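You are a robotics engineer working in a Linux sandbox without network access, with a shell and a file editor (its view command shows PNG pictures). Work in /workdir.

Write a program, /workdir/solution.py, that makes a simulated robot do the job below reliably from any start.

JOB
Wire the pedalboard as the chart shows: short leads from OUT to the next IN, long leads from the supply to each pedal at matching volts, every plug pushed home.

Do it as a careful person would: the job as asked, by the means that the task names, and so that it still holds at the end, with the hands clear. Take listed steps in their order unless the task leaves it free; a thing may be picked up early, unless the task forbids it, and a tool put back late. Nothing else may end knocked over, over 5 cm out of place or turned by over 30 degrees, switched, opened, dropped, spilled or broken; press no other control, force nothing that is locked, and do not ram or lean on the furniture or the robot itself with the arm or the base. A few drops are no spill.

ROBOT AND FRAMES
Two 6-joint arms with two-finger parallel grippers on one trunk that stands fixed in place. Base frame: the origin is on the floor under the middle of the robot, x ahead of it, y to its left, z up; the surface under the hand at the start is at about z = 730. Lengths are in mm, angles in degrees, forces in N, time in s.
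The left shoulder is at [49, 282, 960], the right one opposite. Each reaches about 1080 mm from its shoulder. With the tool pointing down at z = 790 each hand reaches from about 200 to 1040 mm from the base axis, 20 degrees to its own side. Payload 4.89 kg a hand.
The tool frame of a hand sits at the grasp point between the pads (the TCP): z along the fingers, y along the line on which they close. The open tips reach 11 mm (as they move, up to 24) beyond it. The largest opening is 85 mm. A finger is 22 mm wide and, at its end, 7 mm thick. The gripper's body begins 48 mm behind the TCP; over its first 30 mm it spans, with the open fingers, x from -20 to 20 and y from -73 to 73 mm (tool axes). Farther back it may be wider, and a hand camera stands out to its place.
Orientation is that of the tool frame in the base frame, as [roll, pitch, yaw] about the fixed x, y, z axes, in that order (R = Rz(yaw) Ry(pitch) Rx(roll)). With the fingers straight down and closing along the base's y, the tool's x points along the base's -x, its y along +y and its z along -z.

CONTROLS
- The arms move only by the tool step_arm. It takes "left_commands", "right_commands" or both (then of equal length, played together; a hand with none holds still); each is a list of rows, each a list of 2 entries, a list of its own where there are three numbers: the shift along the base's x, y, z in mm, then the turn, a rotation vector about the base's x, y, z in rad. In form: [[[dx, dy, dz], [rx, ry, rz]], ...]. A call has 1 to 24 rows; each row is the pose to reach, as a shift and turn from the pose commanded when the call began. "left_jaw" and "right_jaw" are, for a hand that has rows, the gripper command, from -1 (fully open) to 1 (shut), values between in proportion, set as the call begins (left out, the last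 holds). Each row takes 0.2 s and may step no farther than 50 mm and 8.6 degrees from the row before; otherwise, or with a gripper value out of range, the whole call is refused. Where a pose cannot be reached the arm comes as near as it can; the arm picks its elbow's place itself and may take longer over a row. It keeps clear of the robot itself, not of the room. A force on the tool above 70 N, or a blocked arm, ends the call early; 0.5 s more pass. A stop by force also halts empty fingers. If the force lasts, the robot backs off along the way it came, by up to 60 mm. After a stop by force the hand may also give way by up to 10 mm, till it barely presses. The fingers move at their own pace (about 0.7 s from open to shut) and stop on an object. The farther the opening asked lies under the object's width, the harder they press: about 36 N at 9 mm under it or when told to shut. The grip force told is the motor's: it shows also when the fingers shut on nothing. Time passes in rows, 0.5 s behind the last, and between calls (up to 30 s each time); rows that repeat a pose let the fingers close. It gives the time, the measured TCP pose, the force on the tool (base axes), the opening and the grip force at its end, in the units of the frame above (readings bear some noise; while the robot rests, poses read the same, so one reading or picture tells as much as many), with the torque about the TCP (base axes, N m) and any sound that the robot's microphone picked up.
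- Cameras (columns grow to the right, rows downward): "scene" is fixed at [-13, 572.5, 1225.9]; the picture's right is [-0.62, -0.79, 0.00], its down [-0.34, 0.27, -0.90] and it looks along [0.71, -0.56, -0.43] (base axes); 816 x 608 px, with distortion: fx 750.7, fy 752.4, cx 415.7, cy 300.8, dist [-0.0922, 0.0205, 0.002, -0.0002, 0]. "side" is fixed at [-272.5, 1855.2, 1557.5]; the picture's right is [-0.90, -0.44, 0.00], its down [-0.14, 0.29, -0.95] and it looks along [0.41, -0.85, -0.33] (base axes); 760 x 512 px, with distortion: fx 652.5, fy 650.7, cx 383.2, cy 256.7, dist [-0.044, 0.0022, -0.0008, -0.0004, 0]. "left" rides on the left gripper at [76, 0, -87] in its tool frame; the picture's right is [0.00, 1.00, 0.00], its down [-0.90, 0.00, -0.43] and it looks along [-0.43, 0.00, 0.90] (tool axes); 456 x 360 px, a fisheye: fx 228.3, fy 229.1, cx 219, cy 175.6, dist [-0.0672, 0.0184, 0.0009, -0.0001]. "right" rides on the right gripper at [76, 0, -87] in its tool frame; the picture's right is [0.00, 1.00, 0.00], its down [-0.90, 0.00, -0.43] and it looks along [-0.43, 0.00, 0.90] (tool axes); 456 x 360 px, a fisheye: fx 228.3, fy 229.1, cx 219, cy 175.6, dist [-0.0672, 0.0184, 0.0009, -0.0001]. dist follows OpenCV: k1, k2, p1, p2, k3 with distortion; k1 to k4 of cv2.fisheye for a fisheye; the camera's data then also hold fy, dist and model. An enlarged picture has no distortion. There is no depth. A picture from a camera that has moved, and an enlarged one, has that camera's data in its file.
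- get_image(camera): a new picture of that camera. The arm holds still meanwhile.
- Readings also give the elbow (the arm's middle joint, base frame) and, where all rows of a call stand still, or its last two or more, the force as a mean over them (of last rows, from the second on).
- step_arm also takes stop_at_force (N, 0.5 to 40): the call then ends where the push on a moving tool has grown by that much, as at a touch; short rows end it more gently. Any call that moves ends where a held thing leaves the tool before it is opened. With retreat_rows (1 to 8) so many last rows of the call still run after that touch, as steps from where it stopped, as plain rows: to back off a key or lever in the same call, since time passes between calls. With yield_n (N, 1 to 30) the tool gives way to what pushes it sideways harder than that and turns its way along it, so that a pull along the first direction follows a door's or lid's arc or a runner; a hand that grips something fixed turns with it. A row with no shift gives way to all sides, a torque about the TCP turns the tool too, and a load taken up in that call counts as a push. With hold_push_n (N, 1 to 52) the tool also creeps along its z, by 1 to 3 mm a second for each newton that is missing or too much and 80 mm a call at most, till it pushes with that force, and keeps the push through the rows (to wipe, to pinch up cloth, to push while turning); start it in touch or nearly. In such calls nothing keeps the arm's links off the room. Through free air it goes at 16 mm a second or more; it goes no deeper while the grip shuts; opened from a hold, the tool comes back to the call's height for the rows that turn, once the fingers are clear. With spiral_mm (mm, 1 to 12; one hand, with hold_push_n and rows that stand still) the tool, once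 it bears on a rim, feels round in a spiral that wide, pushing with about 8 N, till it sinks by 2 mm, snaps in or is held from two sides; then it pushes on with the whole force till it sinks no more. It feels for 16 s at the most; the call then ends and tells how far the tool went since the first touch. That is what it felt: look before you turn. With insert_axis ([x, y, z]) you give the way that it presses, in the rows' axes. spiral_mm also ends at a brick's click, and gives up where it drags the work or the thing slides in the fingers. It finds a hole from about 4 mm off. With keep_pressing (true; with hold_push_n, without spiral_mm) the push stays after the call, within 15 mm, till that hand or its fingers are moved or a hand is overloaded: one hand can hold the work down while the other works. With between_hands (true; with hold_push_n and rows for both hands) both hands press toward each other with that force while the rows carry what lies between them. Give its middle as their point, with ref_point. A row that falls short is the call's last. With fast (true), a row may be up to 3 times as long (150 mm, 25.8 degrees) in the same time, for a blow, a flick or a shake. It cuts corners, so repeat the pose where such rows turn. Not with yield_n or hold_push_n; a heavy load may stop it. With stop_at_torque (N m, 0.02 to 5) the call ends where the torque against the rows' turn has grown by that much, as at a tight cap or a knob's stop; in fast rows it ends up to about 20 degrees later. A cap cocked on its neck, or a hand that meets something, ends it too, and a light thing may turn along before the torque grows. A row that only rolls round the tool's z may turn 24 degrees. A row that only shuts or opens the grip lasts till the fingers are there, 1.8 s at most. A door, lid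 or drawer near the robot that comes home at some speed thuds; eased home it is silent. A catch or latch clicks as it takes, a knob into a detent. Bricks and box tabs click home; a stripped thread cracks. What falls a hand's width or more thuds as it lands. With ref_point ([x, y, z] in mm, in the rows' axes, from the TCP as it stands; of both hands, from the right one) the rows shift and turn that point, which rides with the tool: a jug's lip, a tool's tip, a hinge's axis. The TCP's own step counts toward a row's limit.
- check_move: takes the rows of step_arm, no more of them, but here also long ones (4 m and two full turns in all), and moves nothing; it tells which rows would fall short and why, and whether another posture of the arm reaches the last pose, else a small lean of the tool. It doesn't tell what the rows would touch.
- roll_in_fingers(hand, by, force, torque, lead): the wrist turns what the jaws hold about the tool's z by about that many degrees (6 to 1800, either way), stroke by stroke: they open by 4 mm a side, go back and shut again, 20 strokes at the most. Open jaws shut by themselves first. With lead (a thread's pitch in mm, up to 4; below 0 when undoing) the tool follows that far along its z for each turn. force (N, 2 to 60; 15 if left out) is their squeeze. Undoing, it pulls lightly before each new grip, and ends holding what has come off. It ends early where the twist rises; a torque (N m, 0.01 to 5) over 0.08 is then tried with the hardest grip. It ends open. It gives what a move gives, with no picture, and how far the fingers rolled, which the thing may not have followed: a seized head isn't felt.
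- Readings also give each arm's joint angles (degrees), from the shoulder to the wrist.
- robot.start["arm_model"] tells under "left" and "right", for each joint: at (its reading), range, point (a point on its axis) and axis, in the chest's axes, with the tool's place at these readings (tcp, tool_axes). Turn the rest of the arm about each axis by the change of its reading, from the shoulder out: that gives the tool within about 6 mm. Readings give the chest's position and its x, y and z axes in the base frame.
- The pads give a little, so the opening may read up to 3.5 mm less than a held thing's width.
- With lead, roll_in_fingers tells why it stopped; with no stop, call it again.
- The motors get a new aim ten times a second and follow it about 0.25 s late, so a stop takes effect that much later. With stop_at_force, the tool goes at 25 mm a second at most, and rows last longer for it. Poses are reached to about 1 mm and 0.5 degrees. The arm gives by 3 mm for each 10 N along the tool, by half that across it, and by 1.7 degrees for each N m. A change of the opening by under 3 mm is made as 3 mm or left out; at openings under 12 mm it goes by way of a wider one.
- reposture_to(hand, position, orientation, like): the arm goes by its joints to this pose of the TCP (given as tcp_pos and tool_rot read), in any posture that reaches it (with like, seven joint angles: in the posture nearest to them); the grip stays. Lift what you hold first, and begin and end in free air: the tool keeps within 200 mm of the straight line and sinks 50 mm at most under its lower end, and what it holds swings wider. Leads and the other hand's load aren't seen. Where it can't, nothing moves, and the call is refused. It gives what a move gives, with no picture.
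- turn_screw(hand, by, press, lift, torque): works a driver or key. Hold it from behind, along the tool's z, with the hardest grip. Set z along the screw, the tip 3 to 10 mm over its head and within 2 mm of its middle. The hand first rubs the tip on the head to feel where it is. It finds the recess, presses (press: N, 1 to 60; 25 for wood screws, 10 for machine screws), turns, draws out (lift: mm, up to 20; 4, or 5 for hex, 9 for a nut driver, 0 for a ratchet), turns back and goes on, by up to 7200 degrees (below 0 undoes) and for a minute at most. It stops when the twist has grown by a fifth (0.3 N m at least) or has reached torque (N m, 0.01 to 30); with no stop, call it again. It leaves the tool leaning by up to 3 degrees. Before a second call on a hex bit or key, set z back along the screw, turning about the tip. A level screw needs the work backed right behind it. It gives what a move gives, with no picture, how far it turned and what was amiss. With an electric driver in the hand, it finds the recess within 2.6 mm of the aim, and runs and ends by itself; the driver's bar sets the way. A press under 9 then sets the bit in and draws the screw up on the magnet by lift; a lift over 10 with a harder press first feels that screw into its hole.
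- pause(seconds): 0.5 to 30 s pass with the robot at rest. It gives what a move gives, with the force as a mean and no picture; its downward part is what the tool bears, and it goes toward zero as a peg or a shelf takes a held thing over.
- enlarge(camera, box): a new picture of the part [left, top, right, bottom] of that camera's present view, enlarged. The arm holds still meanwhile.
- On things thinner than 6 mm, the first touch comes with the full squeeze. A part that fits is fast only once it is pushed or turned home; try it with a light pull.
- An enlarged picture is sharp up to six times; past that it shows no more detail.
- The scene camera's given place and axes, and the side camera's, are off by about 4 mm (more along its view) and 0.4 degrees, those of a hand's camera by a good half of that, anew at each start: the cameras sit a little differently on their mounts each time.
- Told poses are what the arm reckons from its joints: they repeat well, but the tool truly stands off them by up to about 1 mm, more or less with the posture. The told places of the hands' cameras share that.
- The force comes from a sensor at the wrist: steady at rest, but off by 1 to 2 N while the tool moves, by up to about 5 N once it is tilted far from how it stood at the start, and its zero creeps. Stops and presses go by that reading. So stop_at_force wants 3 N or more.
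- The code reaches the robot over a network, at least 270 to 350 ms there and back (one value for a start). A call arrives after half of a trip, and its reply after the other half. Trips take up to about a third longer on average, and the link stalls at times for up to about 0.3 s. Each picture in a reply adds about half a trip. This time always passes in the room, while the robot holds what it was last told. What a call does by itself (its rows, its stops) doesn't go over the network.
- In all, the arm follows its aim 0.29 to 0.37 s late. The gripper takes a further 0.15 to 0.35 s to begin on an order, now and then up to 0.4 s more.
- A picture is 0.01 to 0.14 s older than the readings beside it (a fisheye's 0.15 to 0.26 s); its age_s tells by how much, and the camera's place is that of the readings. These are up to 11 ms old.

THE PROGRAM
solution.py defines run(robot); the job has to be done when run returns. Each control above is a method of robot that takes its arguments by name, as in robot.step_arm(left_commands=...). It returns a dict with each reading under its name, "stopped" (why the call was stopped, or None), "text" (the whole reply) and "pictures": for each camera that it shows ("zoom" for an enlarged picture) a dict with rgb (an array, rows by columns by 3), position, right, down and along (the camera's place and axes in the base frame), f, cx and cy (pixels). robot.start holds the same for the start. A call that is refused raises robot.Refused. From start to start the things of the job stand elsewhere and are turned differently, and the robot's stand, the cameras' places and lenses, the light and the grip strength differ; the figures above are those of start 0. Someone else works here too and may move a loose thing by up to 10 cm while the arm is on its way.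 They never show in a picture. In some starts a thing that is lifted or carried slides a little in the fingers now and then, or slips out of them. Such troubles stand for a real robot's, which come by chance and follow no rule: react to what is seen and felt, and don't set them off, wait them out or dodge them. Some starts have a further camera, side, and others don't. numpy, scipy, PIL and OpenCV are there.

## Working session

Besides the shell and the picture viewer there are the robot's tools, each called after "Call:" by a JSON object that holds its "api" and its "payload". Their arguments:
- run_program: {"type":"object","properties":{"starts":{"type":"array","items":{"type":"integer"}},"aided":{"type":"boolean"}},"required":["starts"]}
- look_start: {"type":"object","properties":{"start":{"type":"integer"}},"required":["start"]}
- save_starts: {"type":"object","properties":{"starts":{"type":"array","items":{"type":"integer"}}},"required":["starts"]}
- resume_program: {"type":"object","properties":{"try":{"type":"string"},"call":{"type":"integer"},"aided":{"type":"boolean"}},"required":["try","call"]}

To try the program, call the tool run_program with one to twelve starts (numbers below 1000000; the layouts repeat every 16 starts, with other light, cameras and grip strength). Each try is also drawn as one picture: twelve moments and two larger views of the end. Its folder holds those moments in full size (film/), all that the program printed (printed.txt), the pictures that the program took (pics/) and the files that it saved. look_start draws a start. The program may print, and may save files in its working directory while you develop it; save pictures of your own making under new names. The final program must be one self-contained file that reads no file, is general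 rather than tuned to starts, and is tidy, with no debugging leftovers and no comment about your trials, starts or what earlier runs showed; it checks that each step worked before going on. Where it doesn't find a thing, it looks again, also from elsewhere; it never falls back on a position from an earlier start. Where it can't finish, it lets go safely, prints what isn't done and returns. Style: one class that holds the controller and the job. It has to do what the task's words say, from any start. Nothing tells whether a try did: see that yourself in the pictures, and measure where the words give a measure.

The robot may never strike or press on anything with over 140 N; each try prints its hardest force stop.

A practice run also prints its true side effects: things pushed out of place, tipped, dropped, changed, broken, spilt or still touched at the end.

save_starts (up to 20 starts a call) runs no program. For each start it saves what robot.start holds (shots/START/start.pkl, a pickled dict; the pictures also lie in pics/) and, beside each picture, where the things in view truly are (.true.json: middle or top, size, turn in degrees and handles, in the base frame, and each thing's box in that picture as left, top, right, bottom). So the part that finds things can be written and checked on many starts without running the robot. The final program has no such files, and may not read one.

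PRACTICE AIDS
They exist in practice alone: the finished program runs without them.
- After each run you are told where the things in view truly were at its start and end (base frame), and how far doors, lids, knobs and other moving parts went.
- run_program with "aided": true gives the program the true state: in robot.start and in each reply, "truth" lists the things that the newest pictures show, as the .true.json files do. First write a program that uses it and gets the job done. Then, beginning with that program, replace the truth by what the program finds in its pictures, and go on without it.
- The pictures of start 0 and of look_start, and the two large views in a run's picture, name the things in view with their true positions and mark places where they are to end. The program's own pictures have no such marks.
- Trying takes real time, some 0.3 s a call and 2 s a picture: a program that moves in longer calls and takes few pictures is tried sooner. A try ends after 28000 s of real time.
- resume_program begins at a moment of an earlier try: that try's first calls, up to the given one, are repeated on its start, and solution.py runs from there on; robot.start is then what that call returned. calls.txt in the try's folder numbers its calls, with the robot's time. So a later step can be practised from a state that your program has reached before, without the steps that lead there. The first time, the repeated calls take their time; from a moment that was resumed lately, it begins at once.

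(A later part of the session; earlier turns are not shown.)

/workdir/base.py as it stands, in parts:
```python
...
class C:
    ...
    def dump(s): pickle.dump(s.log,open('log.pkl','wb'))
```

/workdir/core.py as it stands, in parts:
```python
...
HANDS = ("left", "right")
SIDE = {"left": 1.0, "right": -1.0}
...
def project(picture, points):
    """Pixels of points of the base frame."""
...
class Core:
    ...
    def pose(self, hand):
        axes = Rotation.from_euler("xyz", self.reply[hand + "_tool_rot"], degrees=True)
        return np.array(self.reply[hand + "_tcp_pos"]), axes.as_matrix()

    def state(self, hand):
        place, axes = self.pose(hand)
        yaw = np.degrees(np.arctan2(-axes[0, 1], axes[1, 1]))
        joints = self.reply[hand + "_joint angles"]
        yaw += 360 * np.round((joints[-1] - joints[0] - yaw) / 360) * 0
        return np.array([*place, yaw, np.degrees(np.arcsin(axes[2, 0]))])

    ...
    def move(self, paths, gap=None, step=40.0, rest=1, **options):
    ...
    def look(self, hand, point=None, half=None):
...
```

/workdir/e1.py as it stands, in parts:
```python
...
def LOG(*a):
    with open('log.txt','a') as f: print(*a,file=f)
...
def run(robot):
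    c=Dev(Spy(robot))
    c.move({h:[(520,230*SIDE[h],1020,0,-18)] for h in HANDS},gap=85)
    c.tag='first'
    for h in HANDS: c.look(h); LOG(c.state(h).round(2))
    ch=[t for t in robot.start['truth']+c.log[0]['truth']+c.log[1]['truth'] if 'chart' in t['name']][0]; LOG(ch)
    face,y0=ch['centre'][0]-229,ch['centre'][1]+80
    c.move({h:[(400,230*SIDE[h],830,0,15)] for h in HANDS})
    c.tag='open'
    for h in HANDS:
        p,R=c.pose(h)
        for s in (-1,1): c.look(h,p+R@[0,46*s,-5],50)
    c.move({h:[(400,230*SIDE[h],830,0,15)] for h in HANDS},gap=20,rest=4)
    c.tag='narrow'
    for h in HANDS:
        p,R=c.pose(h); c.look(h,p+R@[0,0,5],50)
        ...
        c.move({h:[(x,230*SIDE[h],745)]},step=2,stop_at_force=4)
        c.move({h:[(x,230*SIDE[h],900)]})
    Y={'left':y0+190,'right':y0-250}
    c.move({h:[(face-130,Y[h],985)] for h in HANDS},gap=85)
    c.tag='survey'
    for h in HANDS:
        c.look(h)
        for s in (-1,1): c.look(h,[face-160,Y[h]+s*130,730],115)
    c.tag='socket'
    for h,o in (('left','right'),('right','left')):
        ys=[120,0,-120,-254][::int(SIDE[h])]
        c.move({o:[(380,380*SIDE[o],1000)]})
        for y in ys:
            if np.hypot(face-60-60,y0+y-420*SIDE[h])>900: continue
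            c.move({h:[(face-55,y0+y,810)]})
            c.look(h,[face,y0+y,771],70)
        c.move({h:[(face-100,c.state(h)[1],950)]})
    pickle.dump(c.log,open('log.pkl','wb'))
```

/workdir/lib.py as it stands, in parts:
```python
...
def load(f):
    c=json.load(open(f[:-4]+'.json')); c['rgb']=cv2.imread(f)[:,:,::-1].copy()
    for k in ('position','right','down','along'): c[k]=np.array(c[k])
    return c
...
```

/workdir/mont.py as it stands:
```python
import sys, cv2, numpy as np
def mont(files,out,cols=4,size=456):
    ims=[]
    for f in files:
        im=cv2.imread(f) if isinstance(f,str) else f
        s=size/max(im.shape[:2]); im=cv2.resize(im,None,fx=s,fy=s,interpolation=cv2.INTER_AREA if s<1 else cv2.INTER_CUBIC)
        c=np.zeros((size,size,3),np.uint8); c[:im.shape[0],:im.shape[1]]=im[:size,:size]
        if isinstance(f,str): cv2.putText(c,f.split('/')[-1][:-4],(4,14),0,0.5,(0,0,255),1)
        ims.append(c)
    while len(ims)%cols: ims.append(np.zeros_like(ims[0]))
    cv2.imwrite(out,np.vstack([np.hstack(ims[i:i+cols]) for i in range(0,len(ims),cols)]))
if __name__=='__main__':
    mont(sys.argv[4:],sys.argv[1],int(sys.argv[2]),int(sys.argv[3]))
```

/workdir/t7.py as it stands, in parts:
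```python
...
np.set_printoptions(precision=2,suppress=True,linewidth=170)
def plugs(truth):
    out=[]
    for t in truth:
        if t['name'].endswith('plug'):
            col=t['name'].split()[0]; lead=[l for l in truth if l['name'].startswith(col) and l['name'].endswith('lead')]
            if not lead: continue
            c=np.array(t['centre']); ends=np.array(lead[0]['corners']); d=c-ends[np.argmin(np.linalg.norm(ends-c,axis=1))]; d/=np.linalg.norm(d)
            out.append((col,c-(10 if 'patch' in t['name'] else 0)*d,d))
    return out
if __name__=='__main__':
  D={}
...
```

```bash
cd /workdir; cat > vis.py <<'E'
from core import *
from scipy.ndimage import map_coordinates
from scipy.optimize import least_squares
def ramp(v,a,b): return np.clip((v-a)/(b-a),0,1)
def grid(origin,u,v,nu,nv):
    i,j=np.mgrid[:nu,:nv]
    return np.asarray(origin,float)+i[...,None]*np.asarray(u,float)+j[...,None]*np.asarray(v,float)
def sample(pic,P):
    uv=project(pic,P).astype(np.float32); h,w=pic['rgb'].shape[:2]
    seen=(uv[...,0]>1)&(uv[...,0]<w-2)&(uv[...,1]>1)&(uv[...,1]<h-2)
    return cv2.remap(pic['rgb'],uv[...,0],uv[...,1],cv2.INTER_LINEAR,borderMode=cv2.BORDER_REPLICATE).astype(np.float32),seen
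def table_colour(pic):
    return np.median(pic['rgb'][20:110,130:330].reshape(-1,3),0)
def find_board(pics,table=730):
    P=grid([520,-300,table+59],[2,0,0],[0,2,0],250,400); score=0
    for pic in pics:
        rgb,seen=sample(pic,P); l=np.log((rgb+4)/(table_colour(pic)+4)); a,b=l[...,0]-l[...,1],l[...,2]-l[...,1]
        tops={120:ramp(a,.15,.3)*ramp(-b,.1,.3),0:ramp(-a,.2,.4)*ramp(b,.35,.55),-120:ramp(-a,.3,.5)*ramp(-b,-.25,-.05)}
        for y,m in tops.items():
            k=np.zeros((141,181),np.float32); c=90+y//2
            k[70:135,c-27:c+28]=-1; k[70:129,c-22:c+23]=1
            score=score+cv2.filter2D((m*seen).astype(np.float32),-1,k,borderType=cv2.BORDER_CONSTANT)/(59*45*3*len(pics))
    i=np.unravel_index(score.argmax(),score.shape)
    return P[i][:2],score[i]
E
cat > t8.py <<'E'
from vis import *
import pickle
L=pickle.load(open('runs/008_start17/log.pkl','rb')); print(find_board([L[0]['pic'],L[1]['pic']]))
for s in range(16):
    d=pickle.load(open(f'shots/{s}/start.pkl','rb'))['pictures']
    print(s,[(*find_board([d[h] for h in hs])[0].astype(int).tolist(),round(float(find_board([d[h] for h in hs])[1]),2)) for hs in (HANDS,['left'],['right'])])
E
python3 t8.py
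```

```text
(array([672.,  90.]), np.float32(0.63540125))
0 [(720, 92, 0.46), (716, 94, 0.5), (722, 78, 0.47)]
1 [(672, 88, 0.6), (674, 88, 0.66), (672, 70, 0.55)]
2 [(718, 90, 0.49), (718, 114, 0.58), (716, 84, 0.46)]
3 [(770, -6, 0.44), (770, -8, 0.49), (768, -28, 0.43)]
4 [(776, 90, 0.4), (778, 90, 0.41), (772, 76, 0.43)]
5 [(820, 94, 0.38), (818, 98, 0.53), (822, 84, 0.28)]
6 [(672, 90, 0.64), (672, 88, 0.68), (672, 72, 0.67)]
7 [(720, 86, 0.5), (722, 86, 0.63), (692, 74, 0.38)]
8 [(724, 96, 0.6), (718, 92, 0.66), (724, 72, 0.64)]
9 [(772, 32, 0.49), (774, 38, 0.56), (772, 26, 0.45)]
10 [(724, 90, 0.58), (724, 92, 0.66), (724, 88, 0.51)]
11 [(766, 92, 0.33), (766, 94, 0.4), (748, 72, 0.32)]
12 [(724, 90, 0.6), (722, 114, 0.69), (724, 68, 0.61)]
13 [(724, 96, 0.52), (726, 96, 0.56), (720, 72, 0.55)]
14 [(716, 90, 0.48), (714, 92, 0.5), (722, 88, 0.5)]
15 [(674, 90, 0.59), (674, 90, 0.65), (670, 92, 0.56)]
```

```bash
cd /workdir; python3 - <<'E'
s=open('vis.py').read()
a=s.index("            k=np.zeros((141,181)"); b=s.index("    i=np.unravel_index")
s=s[:a]+'''            m=(m*seen).astype(np.float32)
            def mean(x0,x1,y0,y1):
                k=np.zeros((141,181),np.float32); k[70+x0//2:70+x1//2,90+(y+y0)//2:90+(y+y1)//2+1]=1
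                return cv2.filter2D(m,-1,k/k.sum(),borderType=cv2.BORDER_CONSTANT)
            far=np.where(P[...,1]+y>pic['position'][1],mean(40,118,36,44)-mean(40,118,46,56),mean(40,118,-44,-36)-mean(40,118,-56,-46))
            score=score+(2*mean(0,118,-44,44)+far+mean(108,118,-44,44)-mean(118,128,-44,44))/(12*len(pics))
'''+s[b:]
open('vis.py','w').write(s)
s=open('e1.py').read()
a=s.index("    ch=[t for"); b=s.index("    c.move({h:[(400,230*SIDE[h],830,0,15)] for h in HANDS})")
s=s[:a]+"    (face,y0),sc=find_board([l['pic'] for l in c.log]); LOG('board',face,y0,sc)\n"+s[b:]
s=s.replace("c.look(h); LOG(c.state(h).round(2))","c.look(h)")
a=s.index("    for h in HANDS:\n        x=face-370"); b=s.index("    c.tag='socket'")
s=s[:a]+'''    Y={'left':y0+170,'right':y0-270}
    c.move({h:[(face-90,Y[h],965)] for h in HANDS},gap=85)
    c.tag='survey'
    for h in HANDS:
        c.look(h); p,R=c.pose(h)
        for s in (-1,1): c.look(h,p+[0,s*125,-230],80)
'''+s[b:]
s=s.replace("    pickle.dump(c.log","""    c.tag='hover'
    for col in ('black','white','red','yellow','purple'):
        P=[p for p in plugs(c.log[8]['truth']+c.log[11]['truth']) if p[0]==col]
        if not P: continue
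        _,q,d=max(P,key=lambda p:p[1][1]*(-1 if col in('purple','white') else 1))
        h='left' if q[1]>0 else 'right'; o='right' if h=='left' else 'left'
        a=np.degrees(np.arctan2(d[1],d[0]))
        c.move({o:[(380,380*SIDE[o],1000)],h:[(*c.state(h)[:2],950,c.state(h)[3]),(q[0]+3,q[1]-3,900,a+8),(q[0]+3,q[1]-3,845,a+8)]})
        c.look(h,q,60)
    pickle.dump(c.log""")
t=open('t7.py').read()
s=t[t.index('def plugs'):t.index("if __name__")]+s
open('e1.py','w').write(s)
E
python3 t8.py | cut -c1-80; (cat core.py; tail -n +2 vis.py; cat e1.py) > solution.py
```

```text
(array([672.,  90.]), np.float32(0.69990396))
0 [(718, 92, 0.46), (716, 92, 0.49), (722, 92, 0.47)]
1 [(672, 88, 0.65), (672, 86, 0.75), (672, 88, 0.56)]
2 [(718, 90, 0.49), (718, 92, 0.57), (716, 86, 0.45)]
3 [(770, -8, 0.46), (770, -10, 0.51), (768, -6, 0.43)]
4 [(776, 90, 0.4), (778, 86, 0.46), (774, 92, 0.38)]
5 [(818, 94, 0.39), (816, 96, 0.55), (822, 92, 0.27)]
6 [(672, 90, 0.69), (672, 86, 0.74), (672, 94, 0.7)]
7 [(720, 86, 0.5), (722, 86, 0.69), (676, 92, 0.35)]
8 [(718, 94, 0.63), (718, 92, 0.73), (724, 98, 0.65)]
9 [(772, 34, 0.5), (774, 36, 0.59), (770, 32, 0.44)]
10 [(724, 90, 0.62), (724, 90, 0.73), (724, 90, 0.52)]
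11 [(766, 90, 0.33), (766, 92, 0.43), (728, 90, 0.29)]
12 [(724, 90, 0.67), (722, 88, 0.71), (724, 90, 0.64)]
13 [(724, 92, 0.54), (726, 92, 0.62), (720, 92, 0.51)]
14 [(714, 92, 0.49), (712, 92, 0.53), (720, 90, 0.51)]
15 [(674, 90, 0.64), (674, 88, 0.76), (670, 90, 0.6)]
```

Call:
{"api": "run_program", "payload": {"starts": [18,19,21,23,25,27,29,31], "aided": true}}

```text
start 18: the program ran to its end; ended at 71 s after 48 calls; force stops 0; side effects: none; picture: runs/009_start18/film.png
truly, at the start (base frame, mm): red patch lead middle [672.0, 205.0, 735.0]; red patch plug middle [710.0, 317.0, 737.0], turned 59.0 degrees; red patch plug middle [629.0, 95.0, 737.0], turned 67.0 degrees; purple patch lead middle [672.0, -173.0, 733.0]; purple patch plug middle [667.0, -55.0, 737.0], turned 97.0 degrees; purple patch plug middle [675.0, -291.0, 737.0], turned 98.0 degrees; black power lead middle [634.0, -69.0, 733.0]; black power plug middle [689.0, 169.0, 736.0], turned 80.0 degrees; black power plug middle [576.0, -306.0, 736.0], turned 17.0 degrees; white power lead middle [657.0, 145.0, 734.0]; white power plug middle [606.0, 385.0, 736.0], turned 99.0 degrees; white power plug middle [708.0, -95.0, 736.0], turned 109.0 degrees; yellow power lead middle [612.0, -23.0, 733.0]; yellow power plug middle [606.0, 223.0, 736.0], turned -84.0 degrees; yellow power plug middle [614.0, -268.0, 736.0], turned 94.0 degrees; wiring chart middle [951.0, 20.0, 863.0], turned -90.0 degrees
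truly, at the end (base frame, mm): red patch lead middle [672.0, 205.0, 735.0]; red patch plug middle [710.0, 317.0, 737.0], turned 59.0 degrees; red patch plug middle [629.0, 95.0, 737.0], turned 67.0 degrees; purple patch lead middle [672.0, -173.0, 733.0]; purple patch plug middle [667.0, -55.0, 737.0], turned 97.0 degrees; purple patch plug middle [675.0, -291.0, 737.0], turned 98.0 degrees; black power lead middle [634.0, -69.0, 733.0]; black power plug middle [689.0, 169.0, 736.0], turned 80.0 degrees; black power plug middle [576.0, -306.0, 736.0], turned 17.0 degrees; white power lead middle [657.0, 145.0, 734.0]; white power plug middle [606.0, 385.0, 736.0], turned 99.0 degrees; white power plug middle [708.0, -95.0, 736.0], turned 109.0 degrees; yellow power lead middle [612.0, -23.0, 733.0]; yellow power plug middle [606.0, 223.0, 736.0], turned -84.0 degrees; yellow power plug middle [614.0, -268.0, 736.0], turned 94.0 degrees; wiring chart middle [951.0, 20.0, 863.0], turned -90.0 degrees

start 19: the program ran to its end; ended at 70 s after 46 calls; force stops 0; side effects: none; picture: runs/009_start19/film.png
truly, at the start (base frame, mm): red patch lead middle [739.0, 145.0, 733.0]; red patch plug middle [758.0, 262.0, 737.0], turned 86.0 degrees; red patch plug middle [720.0, 29.0, 737.0], turned 85.0 degrees; purple patch lead middle [749.0, -265.0, 735.0]; purple patch plug middle [700.0, -158.0, 737.0], turned 115.0 degrees; purple patch plug middle [789.0, -376.0, 737.0], turned -77.0 degrees; black power lead middle [708.0, -77.0, 733.0]; black power plug middle [649.0, 162.0, 736.0], turned 105.0 degrees; black power plug middle [753.0, -318.0, 736.0], turned -75.0 degrees; white power lead middle [692.0, -8.0, 732.0]; white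 power plug middle [684.0, 234.0, 736.0], turned 70.0 degrees; white power plug middle [694.0, -253.0, 736.0], turned 86.0 degrees; yellow power lead middle [591.0, -45.0, 732.0]; yellow power plug middle [569.0, 199.0, 736.0], turned 94.0 degrees; yellow power plug middle [613.0, -290.0, 736.0], turned 113.0 degrees
truly, at the end (base frame, mm): red patch lead middle [739.0, 145.0, 733.0]; red patch plug middle [758.0, 262.0, 737.0], turned 86.0 degrees; red patch plug middle [720.0, 29.0, 737.0], turned 85.0 degrees; purple patch lead middle [749.0, -265.0, 735.0]; purple patch plug middle [700.0, -158.0, 737.0], turned 115.0 degrees; purple patch plug middle [789.0, -376.0, 737.0], turned -77.0 degrees; black power lead middle [708.0, -77.0, 733.0]; black power plug middle [649.0, 162.0, 736.0], turned 105.0 degrees; black power plug middle [753.0, -318.0, 736.0], turned -75.0 degrees; white power lead middle [692.0, -8.0, 732.0]; white power plug middle [684.0, 234.0, 736.0], turned 70.0 degrees; white power plug middle [694.0, -253.0, 736.0], turned 86.0 degrees; yellow power lead middle [591.0, -45.0, 732.0]; yellow power plug middle [569.0, 199.0, 736.0], turned 94.0 degrees; yellow power plug middle [613.0, -290.0, 736.0], turned 113.0 degrees; wiring chart middle [1001.0, -80.0, 863.0], turned -90.0 degrees
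truly, parts that move: mailer right inner wall turns from 90 (shut) to 0 (open) degrees: -0 at the start, -0 to -0 on the way, -0 at the end

start 21: the program ran to its end; ended at 66 s after 44 calls; force stops 0; side effects: none; picture: runs/009_start21/film.png
truly, at the start (base frame, mm): red patch lead middle [757.0, 217.0, 734.0]; red patch plug middle [741.0, 333.0, 737.0], turned 22.0 degrees; red patch plug middle [775.0, 100.0, 738.0], turned 179.0 degrees; purple patch lead middle [788.0, -152.0, 733.0]; purple patch plug middle [770.0, -35.0, 737.0], turned 104.0 degrees; purple patch plug middle [806.0, -269.0, 737.0], turned 105.0 degrees; black power lead middle [702.0, -84.0, 732.0]; black power plug middle [731.0, 160.0, 736.0], turned -59.0 degrees; black power plug middle [671.0, -327.0, 736.0], turned -81.0 degrees; white power lead middle [656.0, 75.0, 732.0]; white power plug middle [630.0, 319.0, 736.0], turned 97.0 degrees; white power plug middle [682.0, -169.0, 736.0], turned 93.0 degrees; yellow power lead middle [737.0, -11.0, 732.0]; yellow power plug middle [788.0, 230.0, 736.0], turned -99.0 degrees; yellow power plug middle [694.0, -253.0, 736.0], turned -112.0 degrees
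truly, at the end (base frame, mm): red patch lead middle [757.0, 217.0, 734.0]; red patch plug middle [741.0, 333.0, 737.0], turned 22.0 degrees; red patch plug middle [775.0, 100.0, 738.0], turned 179.0 degrees; purple patch lead middle [788.0, -152.0, 733.0]; purple patch plug middle [770.0, -35.0, 737.0], turned 104.0 degrees; purple patch plug middle [806.0, -269.0, 737.0], turned 105.0 degrees; black power lead middle [702.0, -84.0, 732.0]; black power plug middle [731.0, 160.0, 736.0], turned -59.0 degrees; black power plug middle [671.0, -327.0, 736.0], turned -81.0 degrees; white power lead middle [656.0, 75.0, 732.0]; white power plug middle [630.0, 319.0, 736.0], turned 97.0 degrees; white power plug middle [682.0, -169.0, 736.0], turned 93.0 degrees; yellow power lead middle [737.0, -11.0, 732.0]; yellow power plug middle [788.0, 230.0, 736.0], turned -99.0 degrees; yellow power plug middle [694.0, -253.0, 736.0], turned -112.0 degrees; wiring chart middle [1051.0, 20.0, 863.0], turned -90.0 degrees

start 23: the program ran to its end; ended at 74 s after 48 calls; force stops 0; side effects: none; picture: runs/009_start23/film.png
truly, at the start (base frame, mm): red patch lead middle [690.0, 228.0, 734.0]; red patch plug middle [726.0, 340.0, 737.0], turned 67.0 degrees; red patch plug middle [650.0, 116.0, 737.0], turned 70.0 degrees; purple patch lead middle [696.0, -181.0, 735.0]; purple patch plug middle [654.0, -70.0, 737.0], turned 111.0 degrees; purple patch plug middle [733.0, -293.0, 737.0], turned 124.0 degrees; black power lead middle [696.0, -44.0, 732.0]; black power plug middle [715.0, 200.0, 736.0], turned 78.0 degrees; black power plug middle [675.0, -288.0, 736.0], turned 89.0 degrees; white power lead middle [676.0, 152.0, 733.0];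 white power plug middle [651.0, 394.0, 736.0], turned 74.0 degrees; white power plug middle [713.0, -90.0, 736.0], turned 103.0 degrees; yellow power lead middle [512.0, -61.0, 732.0]; yellow power plug middle [554.0, 181.0, 736.0], turned 80.0 degrees; yellow power plug middle [470.0, -303.0, 736.0], turned 98.0 degrees
truly, at the end (base frame, mm): red patch lead middle [690.0, 228.0, 734.0]; red patch plug middle [726.0, 340.0, 737.0], turned 67.0 degrees; red patch plug middle [650.0, 116.0, 737.0], turned 70.0 degrees; purple patch lead middle [696.0, -181.0, 735.0]; purple patch plug middle [654.0, -70.0, 737.0], turned 111.0 degrees; purple patch plug middle [733.0, -293.0, 737.0], turned 124.0 degrees; black power lead middle [696.0, -44.0, 732.0]; black power plug middle [715.0, 200.0, 736.0], turned 78.0 degrees; black power plug middle [675.0, -288.0, 736.0], turned 89.0 degrees; white power lead middle [676.0, 152.0, 733.0]; white power plug middle [651.0, 394.0, 736.0], turned 74.0 degrees; white power plug middle [713.0, -90.0, 736.0], turned 103.0 degrees; yellow power lead middle [512.0, -61.0, 732.0]; yellow power plug middle [554.0, 181.0, 736.0], turned 80.0 degrees; yellow power plug middle [470.0, -303.0, 736.0], turned 98.0 degrees; wiring chart middle [951.0, 20.0, 863.0], turned -90.0 degrees

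start 25: the program ran to its end; ended at 69 s after 46 calls; force stops 0; side effects: none; picture: runs/009_start25/film.png
truly, at the start (base frame, mm): red patch lead middle [737.0, 156.0, 733.0]; red patch plug middle [735.0, 274.0, 737.0], turned 97.0 degrees; red patch plug middle [740.0, 38.0, 737.0], turned 96.0 degrees; purple patch lead middle [706.0, -233.0, 733.0]; purple patch plug middle [695.0, -115.0, 737.0], turned 100.0 degrees; purple patch plug middle [716.0, -350.0, 737.0], turned 102.0 degrees; black power lead middle [637.0, 24.0, 733.0]; black power plug middle [591.0, 264.0, 736.0], turned 134.0 degrees; black power plug middle [682.0, -218.0, 736.0], turned 93.0 degrees; white power lead middle [654.0, 93.0, 732.0]; white power plug middle [683.0, 334.0, 736.0], turned 94.0 degrees; white power plug middle [612.0, -142.0, 736.0], turned 53.0 degrees; yellow power lead middle [554.0, -28.0, 732.0]; yellow power plug middle [558.0, 218.0, 736.0], turned 89.0 degrees; yellow power plug middle [551.0, -273.0, 736.0], turned 107.0 degrees
truly, at the end (base frame, mm): red patch lead middle [737.0, 156.0, 733.0]; red patch plug middle [735.0, 274.0, 737.0], turned 97.0 degrees; red patch plug middle [740.0, 38.0, 737.0], turned 96.0 degrees; purple patch lead middle [706.0, -233.0, 733.0]; purple patch plug middle [695.0, -115.0, 737.0], turned 100.0 degrees; purple patch plug middle [716.0, -350.0, 737.0], turned 102.0 degrees; black power lead middle [637.0, 24.0, 733.0]; black power plug middle [591.0, 264.0, 736.0], turned 134.0 degrees; black power plug middle [682.0, -218.0, 736.0], turned 93.0 degrees; white power lead middle [654.0, 93.0, 732.0]; white power plug middle [683.0, 334.0, 736.0], turned 94.0 degrees; white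 power plug middle [612.0, -142.0, 736.0], turned 53.0 degrees; yellow power lead middle [554.0, -28.0, 732.0]; yellow power plug middle [558.0, 218.0, 736.0], turned 89.0 degrees; yellow power plug middle [551.0, -273.0, 736.0], turned 107.0 degrees; wiring chart middle [1001.0, -30.0, 863.0], turned -90.0 degrees

start 27: the program ran to its end; ended at 69 s after 46 calls; force stops 0; side effects: none; picture: runs/009_start27/film.png
truly, at the start (base frame, mm): red patch lead middle [750.0, 210.0, 733.0]; red patch plug middle [782.0, 324.0, 737.0], turned 80.0 degrees; red patch plug middle [719.0, 96.0, 737.0], turned 79.0 degrees; purple patch lead middle [733.0, -145.0, 733.0]; purple patch plug middle [724.0, -27.0, 737.0], turned 99.0 degrees; purple patch plug middle [741.0, -263.0, 737.0], turned 100.0 degrees; black power lead middle [682.0, 106.0, 732.0]; black power plug middle [697.0, 352.0, 736.0], turned 83.0 degrees; black power plug middle [667.0, -139.0, 736.0], turned 81.0 degrees; white power lead middle [643.0, -33.0, 732.0]; white power plug middle [650.0, 213.0, 736.0], turned 85.0 degrees; white power plug middle [635.0, -278.0, 736.0], turned 83.0 degrees; yellow power lead middle [606.0, 106.0, 732.0]; yellow power plug middle [602.0, 352.0, 736.0], turned 90.0 degrees; yellow power plug middle [611.0, -140.0, 736.0], turned 109.0 degrees
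truly, at the end (base frame, mm): red patch lead middle [750.0, 210.0, 733.0]; red patch plug middle [782.0, 324.0, 737.0], turned 80.0 degrees; red patch plug middle [719.0, 96.0, 737.0], turned 79.0 degrees; purple patch lead middle [733.0, -145.0, 733.0]; purple patch plug middle [724.0, -27.0, 737.0], turned 99.0 degrees; purple patch plug middle [741.0, -263.0, 737.0], turned 100.0 degrees; black power lead middle [682.0, 106.0, 732.0]; black power plug middle [697.0, 352.0, 736.0], turned 83.0 degrees; black power plug middle [667.0, -139.0, 736.0], turned 81.0 degrees; white power lead middle [643.0, -33.0, 732.0]; white power plug middle [650.0, 213.0, 736.0], turned 85.0 degrees; white power plug middle [635.0, -278.0, 736.0], turned 83.0 degrees; yellow power lead middle [606.0, 106.0, 732.0]; yellow power plug middle [602.0, 352.0, 736.0], turned 90.0 degrees; yellow power plug middle [611.0, -140.0, 736.0], turned 109.0 degrees; wiring chart middle [1003.0, 4.0, 863.0], turned -88.0 degrees

start 29: the program ran to its end; ended at 71 s after 48 calls; force stops 0; side effects: none; picture: runs/009_start29/film.png
truly, at the start (base frame, mm): red patch lead middle [687.0, 142.0, 733.0]; red patch plug middle [676.0, 259.0, 737.0], turned 173.0 degrees; red patch plug middle [698.0, 24.0, 740.0], turned -2.0 degrees; purple patch lead middle [657.0, -75.0, 733.0]; purple patch plug middle [631.0, 40.0, 737.0], turned 108.0 degrees; purple patch plug middle [684.0, -190.0, 737.0], turned 110.0 degrees; black power lead middle [684.0, -64.0, 732.0]; black power plug middle [622.0, 173.0, 736.0], turned 104.0 degrees; black power plug middle [749.0, -301.0, 736.0], turned 104.0 degrees; white power lead middle [710.0, -71.0, 733.0]; white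 power plug middle [693.0, 174.0, 738.0], turned 2.0 degrees; white power plug middle [701.0, -315.0, 736.0], turned 128.0 degrees; yellow power lead middle [556.0, 53.0, 732.0]; yellow power plug middle [561.0, 298.0, 736.0], turned 88.0 degrees; yellow power plug middle [550.0, -193.0, 736.0], turned 107.0 degrees; wiring chart middle [951.0, 20.0, 863.0], turned -90.0 degrees
truly, at the end (base frame, mm): red patch lead middle [687.0, 142.0, 733.0]; red patch plug middle [676.0, 259.0, 737.0], turned 173.0 degrees; red patch plug middle [698.0, 24.0, 740.0], turned -2.0 degrees; purple patch lead middle [657.0, -75.0, 733.0]; purple patch plug middle [631.0, 40.0, 737.0], turned 108.0 degrees; purple patch plug middle [684.0, -190.0, 737.0], turned 110.0 degrees; black power lead middle [684.0, -64.0, 732.0]; black power plug middle [622.0, 173.0, 736.0], turned 104.0 degrees; black power plug middle [749.0, -301.0, 736.0], turned 104.0 degrees; white power lead middle [710.0, -71.0, 733.0]; white power plug middle [693.0, 174.0, 738.0], turned 2.0 degrees; white power plug middle [701.0, -315.0, 736.0], turned 128.0 degrees; yellow power lead middle [556.0, 53.0, 732.0]; yellow power plug middle [561.0, 298.0, 736.0], turned 88.0 degrees; yellow power plug middle [550.0, -193.0, 736.0], turned 107.0 degrees; wiring chart middle [951.0, 20.0, 863.0], turned -90.0 degrees

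start 31: the program ran to its end; ended at 70 s after 48 calls; force stops 0; side effects: none; picture: runs/009_start31/film.png
truly, at the start (base frame, mm): red patch lead middle [679.0, 306.0, 733.0]; red patch plug middle [726.0, 414.0, 737.0], turned 73.0 degrees; red patch plug middle [635.0, 196.0, 737.0], turned 73.0 degrees; purple patch lead middle [604.0, -113.0, 735.0]; purple patch plug middle [565.0, -2.0, 737.0], turned 111.0 degrees; purple patch plug middle [629.0, -228.0, 737.0], turned 103.0 degrees; black power lead middle [601.0, 32.0, 732.0]; black power plug middle [632.0, 275.0, 736.0], turned 74.0 degrees; black power plug middle [574.0, -212.0, 736.0], turned -87.0 degrees; white power lead middle [635.0, 118.0, 732.0]; white power plug middle [610.0, 362.0, 736.0], turned 97.0 degrees; white power plug middle [661.0, -127.0, 736.0], turned 90.0 degrees; yellow power lead middle [513.0, -105.0, 732.0]; yellow power plug middle [478.0, 138.0, 736.0], turned 97.0 degrees; yellow power plug middle [548.0, -348.0, 736.0], turned 116.0 degrees; wiring chart middle [901.0, 20.0, 863.0], turned -90.0 degrees
truly, at the end (base frame, mm): red patch lead middle [679.0, 306.0, 733.0]; red patch plug middle [726.0, 414.0, 737.0], turned 73.0 degrees; red patch plug middle [635.0, 196.0, 737.0], turned 73.0 degrees; purple patch lead middle [604.0, -113.0, 735.0]; purple patch plug middle [565.0, -2.0, 737.0], turned 111.0 degrees; purple patch plug middle [629.0, -228.0, 737.0], turned 103.0 degrees; black power lead middle [601.0, 32.0, 732.0]; black power plug middle [632.0, 275.0, 736.0], turned 74.0 degrees; black power plug middle [574.0, -212.0, 736.0], turned -87.0 degrees; white power lead middle [635.0, 118.0, 732.0]; white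 power plug middle [610.0, 362.0, 736.0], turned 97.0 degrees; white power plug middle [661.0, -127.0, 736.0], turned 90.0 degrees; yellow power lead middle [513.0, -105.0, 732.0]; yellow power plug middle [478.0, 138.0, 736.0], turned 97.0 degrees; yellow power plug middle [548.0, -348.0, 736.0], turned 116.0 degrees; wiring chart middle [901.0, 20.0, 863.0], turned -90.0 degrees
```

```bash
cd /workdir; grep -h board runs/009*/log.txt; cat > t9.py <<'E'
from vis import *
import pickle,glob
from lib import save
from mont import mont
np.set_printoptions(precision=2,suppress=True,linewidth=170)
def pose(l):
    h=l['cam']; return np.array(l['last'][h+'_tcp_pos']),Rotation.from_euler('xyz',l['last'][h+'_tool_rot'],degrees=True).as_matrix()
def local(l):
    p,R=pose(l); c=l['pic']
    return dict(c,position=(c['position']-p)@R,**{k:c[k]@R for k in ('right','down','along')})
def mounted(c,m):
    T=Rotation.from_rotvec(m[3:],degrees=True).as_matrix()
    return dict(c,position=c['position']+m[:3],**{k:T@c[k] for k in ('right','down','along')})
def sdf(c):
    im=cv2.GaussianBlur(c['rgb'].astype(np.float32),(0,0),1); w=im[...,0]-im[...,2]
    m=(w<0.55*np.median(w[:50])).astype(np.uint8)
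    return cv2.distanceTransform(1-m,cv2.DIST_L2,5)-cv2.distanceTransform(m,cv2.DIST_L2,5)+m-0.5
def pts(gap,zt,g):
    rho,th,ln=g; k=rho*(1-np.sqrt(.5))
    P=[(11-rho+rho*.85,1,-rho+rho*.52),(11-rho+rho*.85,th-2,-rho+rho*.52),(11,th,-rho-1),(11,th,-rho-4),(-11,0,-rho-3),(-11,0,-20),(-11,0,-32),(-11,1,-ln),(-11,2,-ln),(0,0,0)]
    P=np.array(P)+[0,gap/2,zt]; return np.r_[P,P*[1,-1,1]]
D=[]
for f in sorted(glob.glob('runs/00[89]_*/log.pkl')):
    L=pickle.load(open(f,'rb'))
    for h in HANDS:
        D.append([(local(l),sdf(l['pic']),l['last'][h+'_finger_gap'],l['tag']) for l in L if l['cam']==h and l['tag'] in('open','narrow')])
def res1(d,m,g):
    r=[]
    for c,s,gap,tag in d:
        P=pts(gap+(g[5] if tag=='open' else g[6]),g[3] if tag=='open' else g[4],g[:3])
        if tag=='open': P=P[:10] if c['cx']<200 else P[10:]
        uv=project(mounted(c,m),P); r+=list(map_coordinates(s,uv.T[::-1],order=1,mode='nearest')*120/c['f']/0.15)
    return np.r_[r,m[:3]/2.2,m[3:]/.25]
g=np.array([4,7,37.5,11,24.2,0,0.])
M=[least_squares(lambda m:res1(d,m,g),np.zeros(6),loss='soft_l1',diff_step=None,x_scale=[1,1,1,.3,.3,.3]).x for d in D]
o=least_squares(lambda p:np.r_[np.concatenate([res1(d,p[7+6*i:13+6*i],p[:7]) for i,d in enumerate(D)]),(p[4]-24.2)/.1],np.r_[g,np.ravel(M)],loss='soft_l1',max_nfev=25)
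g=o.x[:7]; M=o.x[7:].reshape(-1,6); print(g); print(M.mean(0),M.std(0))
R=np.array([res1(d,m,g)[:-6] for d,m in zip(D,M)])*.15; print(np.median(R,0)); print(R.std(0))
print([(d[0][2],d[2][2]) for d in D]); print(local(L[2])['position'],local(L[2])['along'])
ims=[]
for d,m in list(zip(D,M))[2:6]:
    for c,s,gap,tag in d[1:]:
        im=c['rgb'][:,:,::-1].copy(); im[abs(s)<.6]=(255,0,0)
        for u in project(mounted(c,m),pts(gap,g[3] if tag=='open' else g[4],g[:3])): cv2.circle(im,tuple(np.round(u).astype(int).tolist()),3,(0,255,0),-1)
        ims.append(im)
mont(ims,'v/m1.png',4,380)
E
time python3 t9.py
```

```text
board 724.0 90.0 0.64796543
board 772.0 -8.0 0.5282571
board 820.0 92.0 0.4357791
board 718.0 86.0 0.63357884
board 770.0 40.0 0.5472714
board 770.0 92.0 0.5496505
board 714.0 88.0 0.5661981
board 672.0 92.0 0.72514987
[ 3.85  6.24 36.89 10.32 23.92  0.05  0.92]
[ 0.65 -0.19 -0.08  0.01  0.23  0.14] [1.02 1.26 0.7  0.26 0.4  0.29]
[-0.04 -0.04 -0.2  -0.15  0.15  0.11  0.06  0.06 -0.11 -0.17  0.21  0.35 -0.21 -0.23  0.07  0.06  0.06 -0.07 -0.22 -0.06 -0.06  0.06  0.01  0.01  0.15  0.1  -0.05  0.15
 -0.23  0.24 -0.03 -0.02  0.05  0.08  0.23  0.31 -0.09  0.19 -0.11  0.01]
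[0.33 0.3  0.71 0.83 0.53 0.59 0.7  0.87 0.97 0.83 0.34 0.33 0.68 0.74 0.54 0.59 0.66 0.85 1.18 0.86 0.25 0.25 0.4  0.4  0.97 0.69 0.32 0.59 0.43 0.52 0.24 0.24 0.28
 0.3  0.47 0.57 0.23 0.57 0.45 0.35]
[(85.1, 20.3), (85.1, 19.5), (85.1, 20.0), (85.1, 20.0), (85.3, 19.7), (85.3, 20.3), (85.3, 20.4), (85.3, 19.9), (85.3, 19.9), (85.3, 20.4), (85.2, 20.5), (85.2, 20.5), (85.1, 20.3), (85.1, 20.0), (85.1, 20.5), (85.1, 19.5), (85.3, 20.3), (85.3, 19.5)]
[ 76.35  -1.05 -86.98] [-0.43 -0.    0.9 ]
real	0m5.885s
user	0m7.519s
sys	0m0.086s
```

View /workdir/v/m1.png

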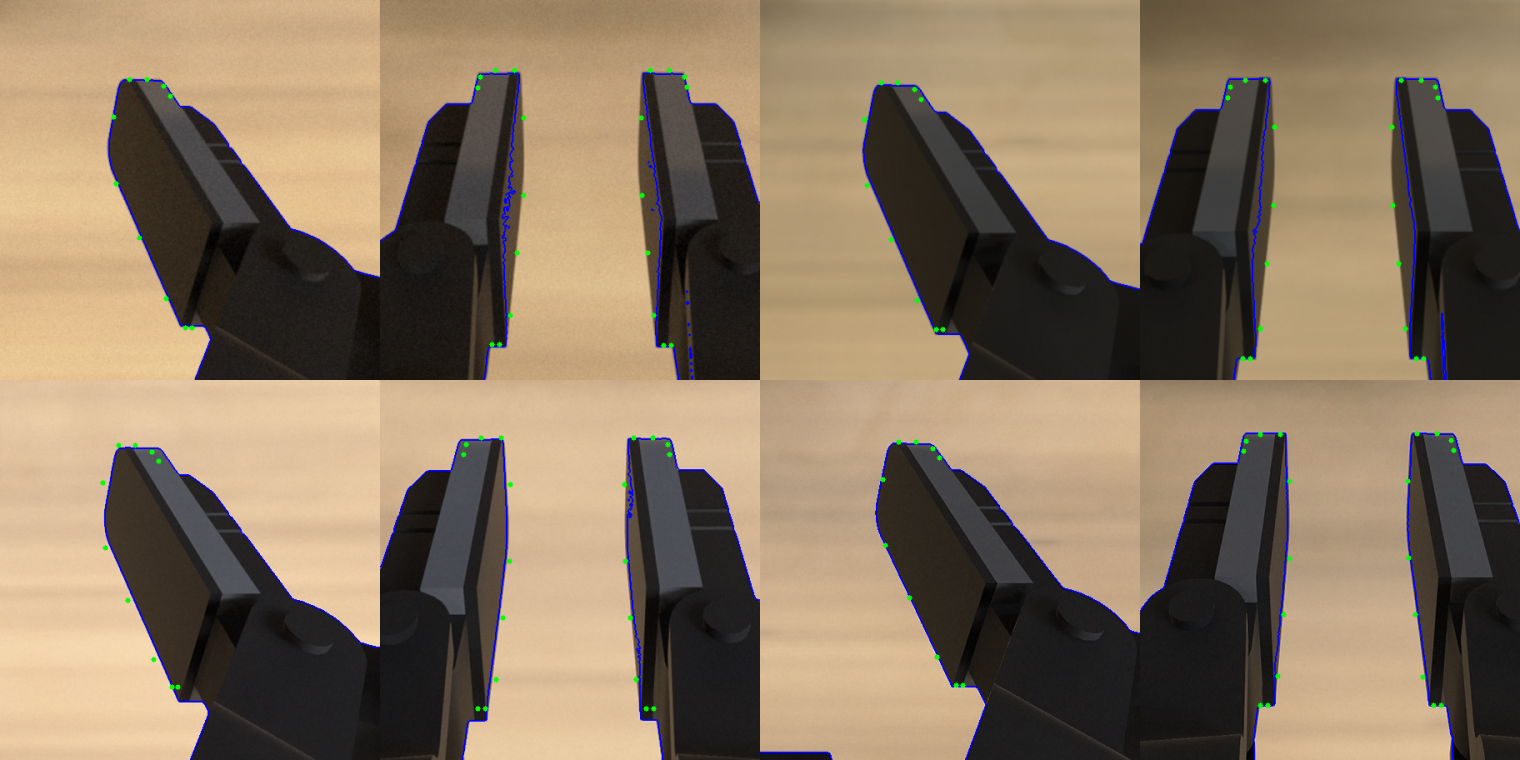

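```bash
cd /workdir; cat > t10.py <<'E'
import re
exec(open('t9.py').read().split('def mounted')[0])
L=pickle.load(open('runs/009_start31/log.pkl','rb'))
for l in L:
    if l['cam']=='left': c=local(l); print(l['tag'],c['position'],np.round(np.degrees([c['right'][0],c['right'][2],np.arctan2(c['along'][0],c['along'][2])]),2))
for s in range(5):
    d=pickle.load(open(f'shots/{s}/start.pkl','rb'))
    for h in HANDS: c=local(dict(cam=h,last=d,pic=d['pictures'][h])); print(s,h,c['position'],np.round(np.degrees([c['right'][0],c['right'][2],np.arctan2(c['along'][0],c['along'][2])]),2),c['f'])
E
python3 t10.py
```

```text
first [ 76.25  -1.45 -87.65] [  0.02  -0.   -25.42]
open [ 76.35  -1.05 -86.98] [  0.05   0.04 -25.52]
open [ 76.26  -1.15 -87.01] [  0.05   0.03 -25.54]
narrow [ 76.51  -1.41 -87.39] [  0.04  -0.   -25.43]
survey [ 76.7   -1.11 -87.5 ] [  0.03  -0.06 -25.56]
survey [ 76.7   -1.11 -87.5 ] [  0.03  -0.05 -25.56]
survey [ 76.7   -1.11 -87.5 ] [  0.03  -0.05 -25.56]
socket [ 76.11  -0.99 -87.54] [  0.03   0.02 -25.44]
socket [ 76.25  -0.9  -87.63] [  0.07   0.03 -25.46]
socket [ 76.35  -1.3  -87.63] [  0.07   0.05 -25.47]
socket [ 76.26  -0.97 -87.8 ] [ -0.03   0.   -25.41]
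hover [ 76.93   0.32 -87.8 ] [  0.04  -0.02 -25.47]
hover [ 77.3    0.37 -87.37] [  0.01  -0.   -25.55]
hover [ 76.49   1.12 -87.7 ] [ -0.01  -0.01 -25.51]
0 left [ 77.    0.5 -87.5] [  0.07  -0.11 -25.56] 228.3
0 right [ 75.65   0.6  -86.67] [  0.02  -0.07 -25.56] 228.3
1 left [ 74.3   0.  -87.4] [ -0.03   0.01 -25.41] 228.3
1 right [ 75.7  -0.4 -86.9] [  0.01   0.02 -25.4 ] 228.3
2 left [ 77.3   0.8 -87.5] [  0.05  -0.   -25.54] 228.3
2 right [ 75.5   0.1 -86.7] [  0.01  -0.03 -25.5 ] 228.3
3 left [ 74.3    0.53 -87.4 ] [ -0.02   0.02 -25.59] 228.3
3 right [ 75.3  -0.2 -86.8] [  0.04  -0.01 -25.56] 228.3
4 left [ 74.55  -1.07 -87.63] [ -0.06  -0.07 -25.51] 228.3
4 right [ 75.8   -0.37 -86.7 ] [ -0.05  -0.05 -25.53] 228.3
```

```bash
cd /workdir; python3 - <<'E'
s=open('t9.py').read()
s=s.replace("return dict(c,position=(c['position']-p)@R,**{k:c[k]@R for k in ('right','down','along')})","a=np.radians(25.5); return dict(c,position=np.array([76,0,-87.]),right=np.array([0,1.,0]),down=np.array([-np.cos(a),0,-np.sin(a)]),along=np.array([-np.sin(a),0,np.cos(a)]))")
s=s.replace("w=im[...,0]-im[...,2]\n    m=(w<0.55*np.median(w[:50]))","w=im[...,0]\n    m=(w<0.68*np.percentile(w,70))")
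s=s.replace(",max_nfev=25",",max_nfev=60")
open('t9.py','w').write(s)
E
time python3 t9.py
```

```text
[ 4.06  6.59 37.16 10.57 23.82  0.08  0.11]
[ 0.5  -0.38 -0.13 -0.02  0.04 -0.02] [1.46 1.05 1.   0.36 0.43 0.29]
[-0.02  0.14 -0.09 -0.12  0.12  0.11  0.09 -0.04 -0.03 -0.   -0.02  0.14 -0.1  -0.13  0.07  0.08  0.06 -0.02 -0.05 -0.07 -0.03  0.07  0.02  0.    0.07  0.08  0.07  0.08
 -0.02  0.01 -0.08  0.08  0.03  0.08  0.06  0.06  0.04  0.05 -0.01  0.02]
[0.31 0.36 0.57 0.58 0.38 0.41 0.47 0.78 1.   0.68 0.28 0.28 0.66 0.64 0.43 0.52 0.63 0.9  1.09 0.7  0.12 0.13 0.3  0.3  0.13 0.16 0.22 0.47 0.22 0.19 0.15 0.17 0.24
 0.23 0.15 0.12 0.15 0.59 0.28 0.19]
[(85.1, 20.3), (85.1, 19.5), (85.1, 20.0), (85.1, 20.0), (85.3, 19.7), (85.3, 20.3), (85.3, 20.4), (85.3, 19.9), (85.3, 19.9), (85.3, 20.4), (85.2, 20.5), (85.2, 20.5), (85.1, 20.3), (85.1, 20.0), (85.1, 20.5), (85.1, 19.5), (85.3, 20.3), (85.3, 19.5)]
[ 76.   0. -87.] [-0.43  0.    0.9 ]
real	0m8.415s
user	0m10.545s
sys	0m0.134s
```

View /workdir/v/m1.png

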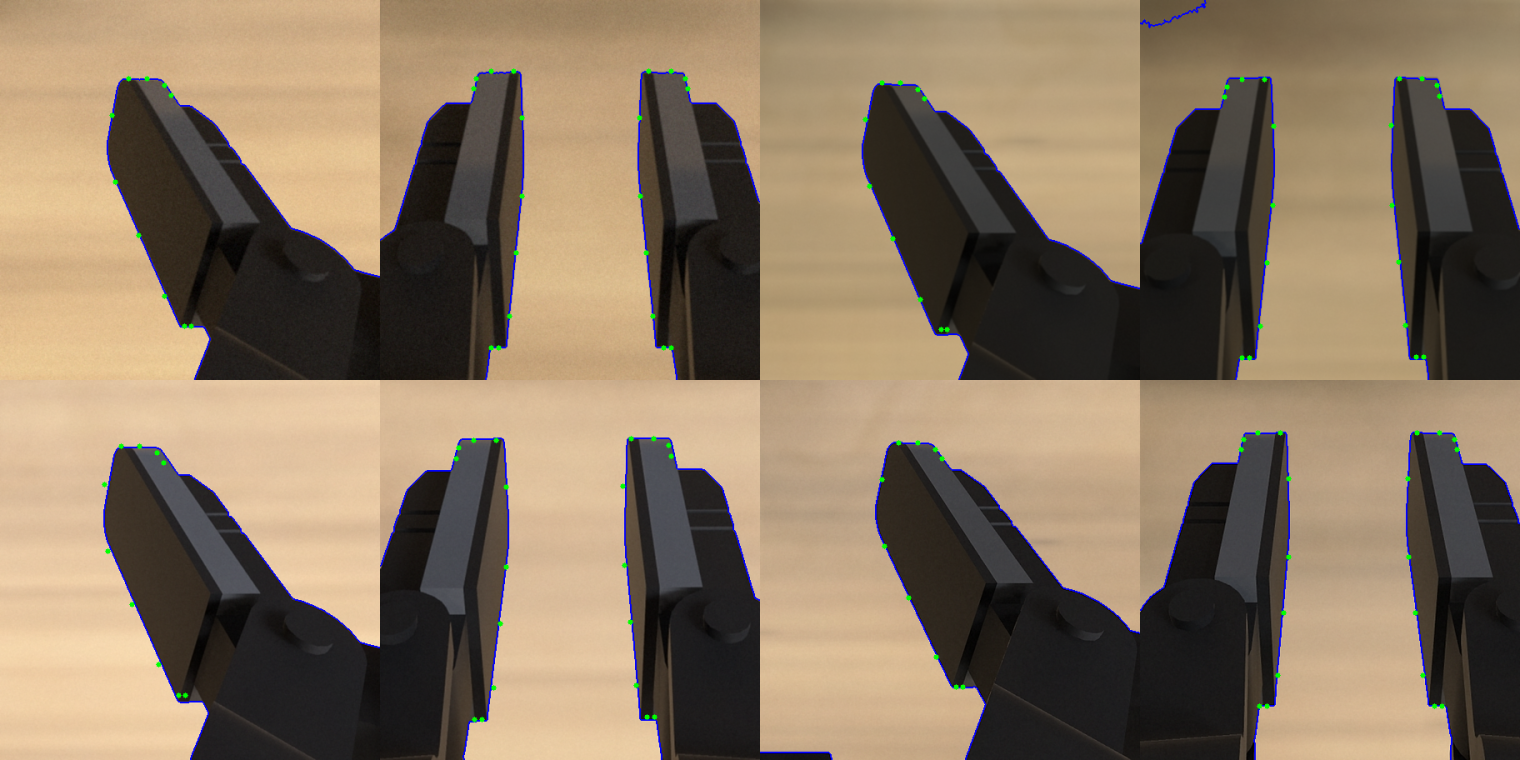

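```bash
cd /workdir; cat > t11.py <<'E'
exec(open('t9.py').read().split('def res1')[0])
g0=np.array([4,6.6,37.3,10.8,24.0,0,0.])
def res1(d,m,g,mode):
    r=[]
    for c,s,gap,tag in d:
        P=pts(gap+(g[5] if tag=='open' else g[6]),g[3] if tag=='open' else g[4],g[:3])
        if tag=='open': P=P[:10] if c['cx']<200 else P[10:]
        c2=mounted(c,m[:6])
        if mode==1: c2=dict(c2,f=c['f']*(1+m[6]/100))
        uv=project(c2,P); r+=list(map_coordinates(s,uv.T[::-1],order=1,mode='nearest')*120/c['f']/0.15)
    return np.r_[r,m[:3]/3,m[3:6]/(.25 if mode!=2 else 2),m[6]/2]
for mode in (0,1,2):
    O=[least_squares(lambda m:res1(d,m,g0,mode),np.zeros(7)) for d in D]
    print(mode,np.array([np.sqrt(np.mean(o.fun[:-7]**2))*.15 for o in O]))
    if mode: print(np.array([o.x for o in O])[:9])
print([(d[0][0]['f'],d[0][0].get('fy'),d[0][0]['cx'],d[0][0]['cy']) for d in D[:4]])
E
python3 t11.py
```

```text
0 [0.63 0.16 0.14 0.13 0.84 0.15 0.11 0.42 0.19 0.62 1.19 0.18 1.5  0.73 0.4  1.44 0.41 0.62]
1 [0.49 0.16 0.15 0.72 0.89 0.18 0.13 0.28 0.21 0.57 0.88 0.18 1.5  0.66 0.37 1.4  0.38 0.16]
[[-0.36 -0.1   0.54 -0.1  -0.16 -0.18  0.4 ]
 [ 0.02 -0.38  0.02  0.33  0.55  0.16 -0.27]
 [ 0.45  0.52  0.05  0.07  0.38  0.16  0.53]
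 [ 0.22  0.05 -1.12  0.    1.49 -0.17 -0.09]
 [-0.03  0.44  0.59 -0.38 -0.15 -0.22  0.21]
 [-0.51  0.07  0.48  0.84 -0.26  0.67  0.16]
 [-0.15 -0.62 -0.03  0.49  0.56  0.36  0.43]
 [ 0.32  0.02 -0.29  0.05  1.4  -0.09 -0.9 ]
 [ 0.46 -0.09  0.04 -0.93 -0.65 -0.84  0.61]]
2 [0.59 0.16 0.15 0.25 1.02 0.17 0.14 0.32 0.16 0.63 1.25 0.18 1.49 0.68 0.27 1.24 0.53 0.53]
[[-0.22  0.41  0.52  0.04 -0.15  0.02  0.  ]
 [-0.03 -0.07 -0.29  0.35  0.64  0.32  0.  ]
 [-0.01 -0.34  0.34 -0.2   0.54 -0.11  0.  ]
 [-0.27 -0.07  0.77 -0.08  1.3  -0.09  0.  ]
 [-0.34  0.3   0.17 -0.25 -0.05 -0.27  0.  ]
 [-1.03 -0.36  0.15  0.69  0.05  0.57  0.  ]
 [-0.19 -0.27  0.56  0.56  0.45  0.5   0.  ]
 [ 1.09  0.15 -0.57  0.    1.1   0.03  0.  ]
 [-0.6   0.64  0.17 -0.68 -0.23 -0.64  0.  ]]
[(704.8, None, 577.7, -24.4), (702.9, None, 577.3, -27.7), (691.9, None, 585.1, -21.8), (698.3, None, 579.9, -26.9)]
```

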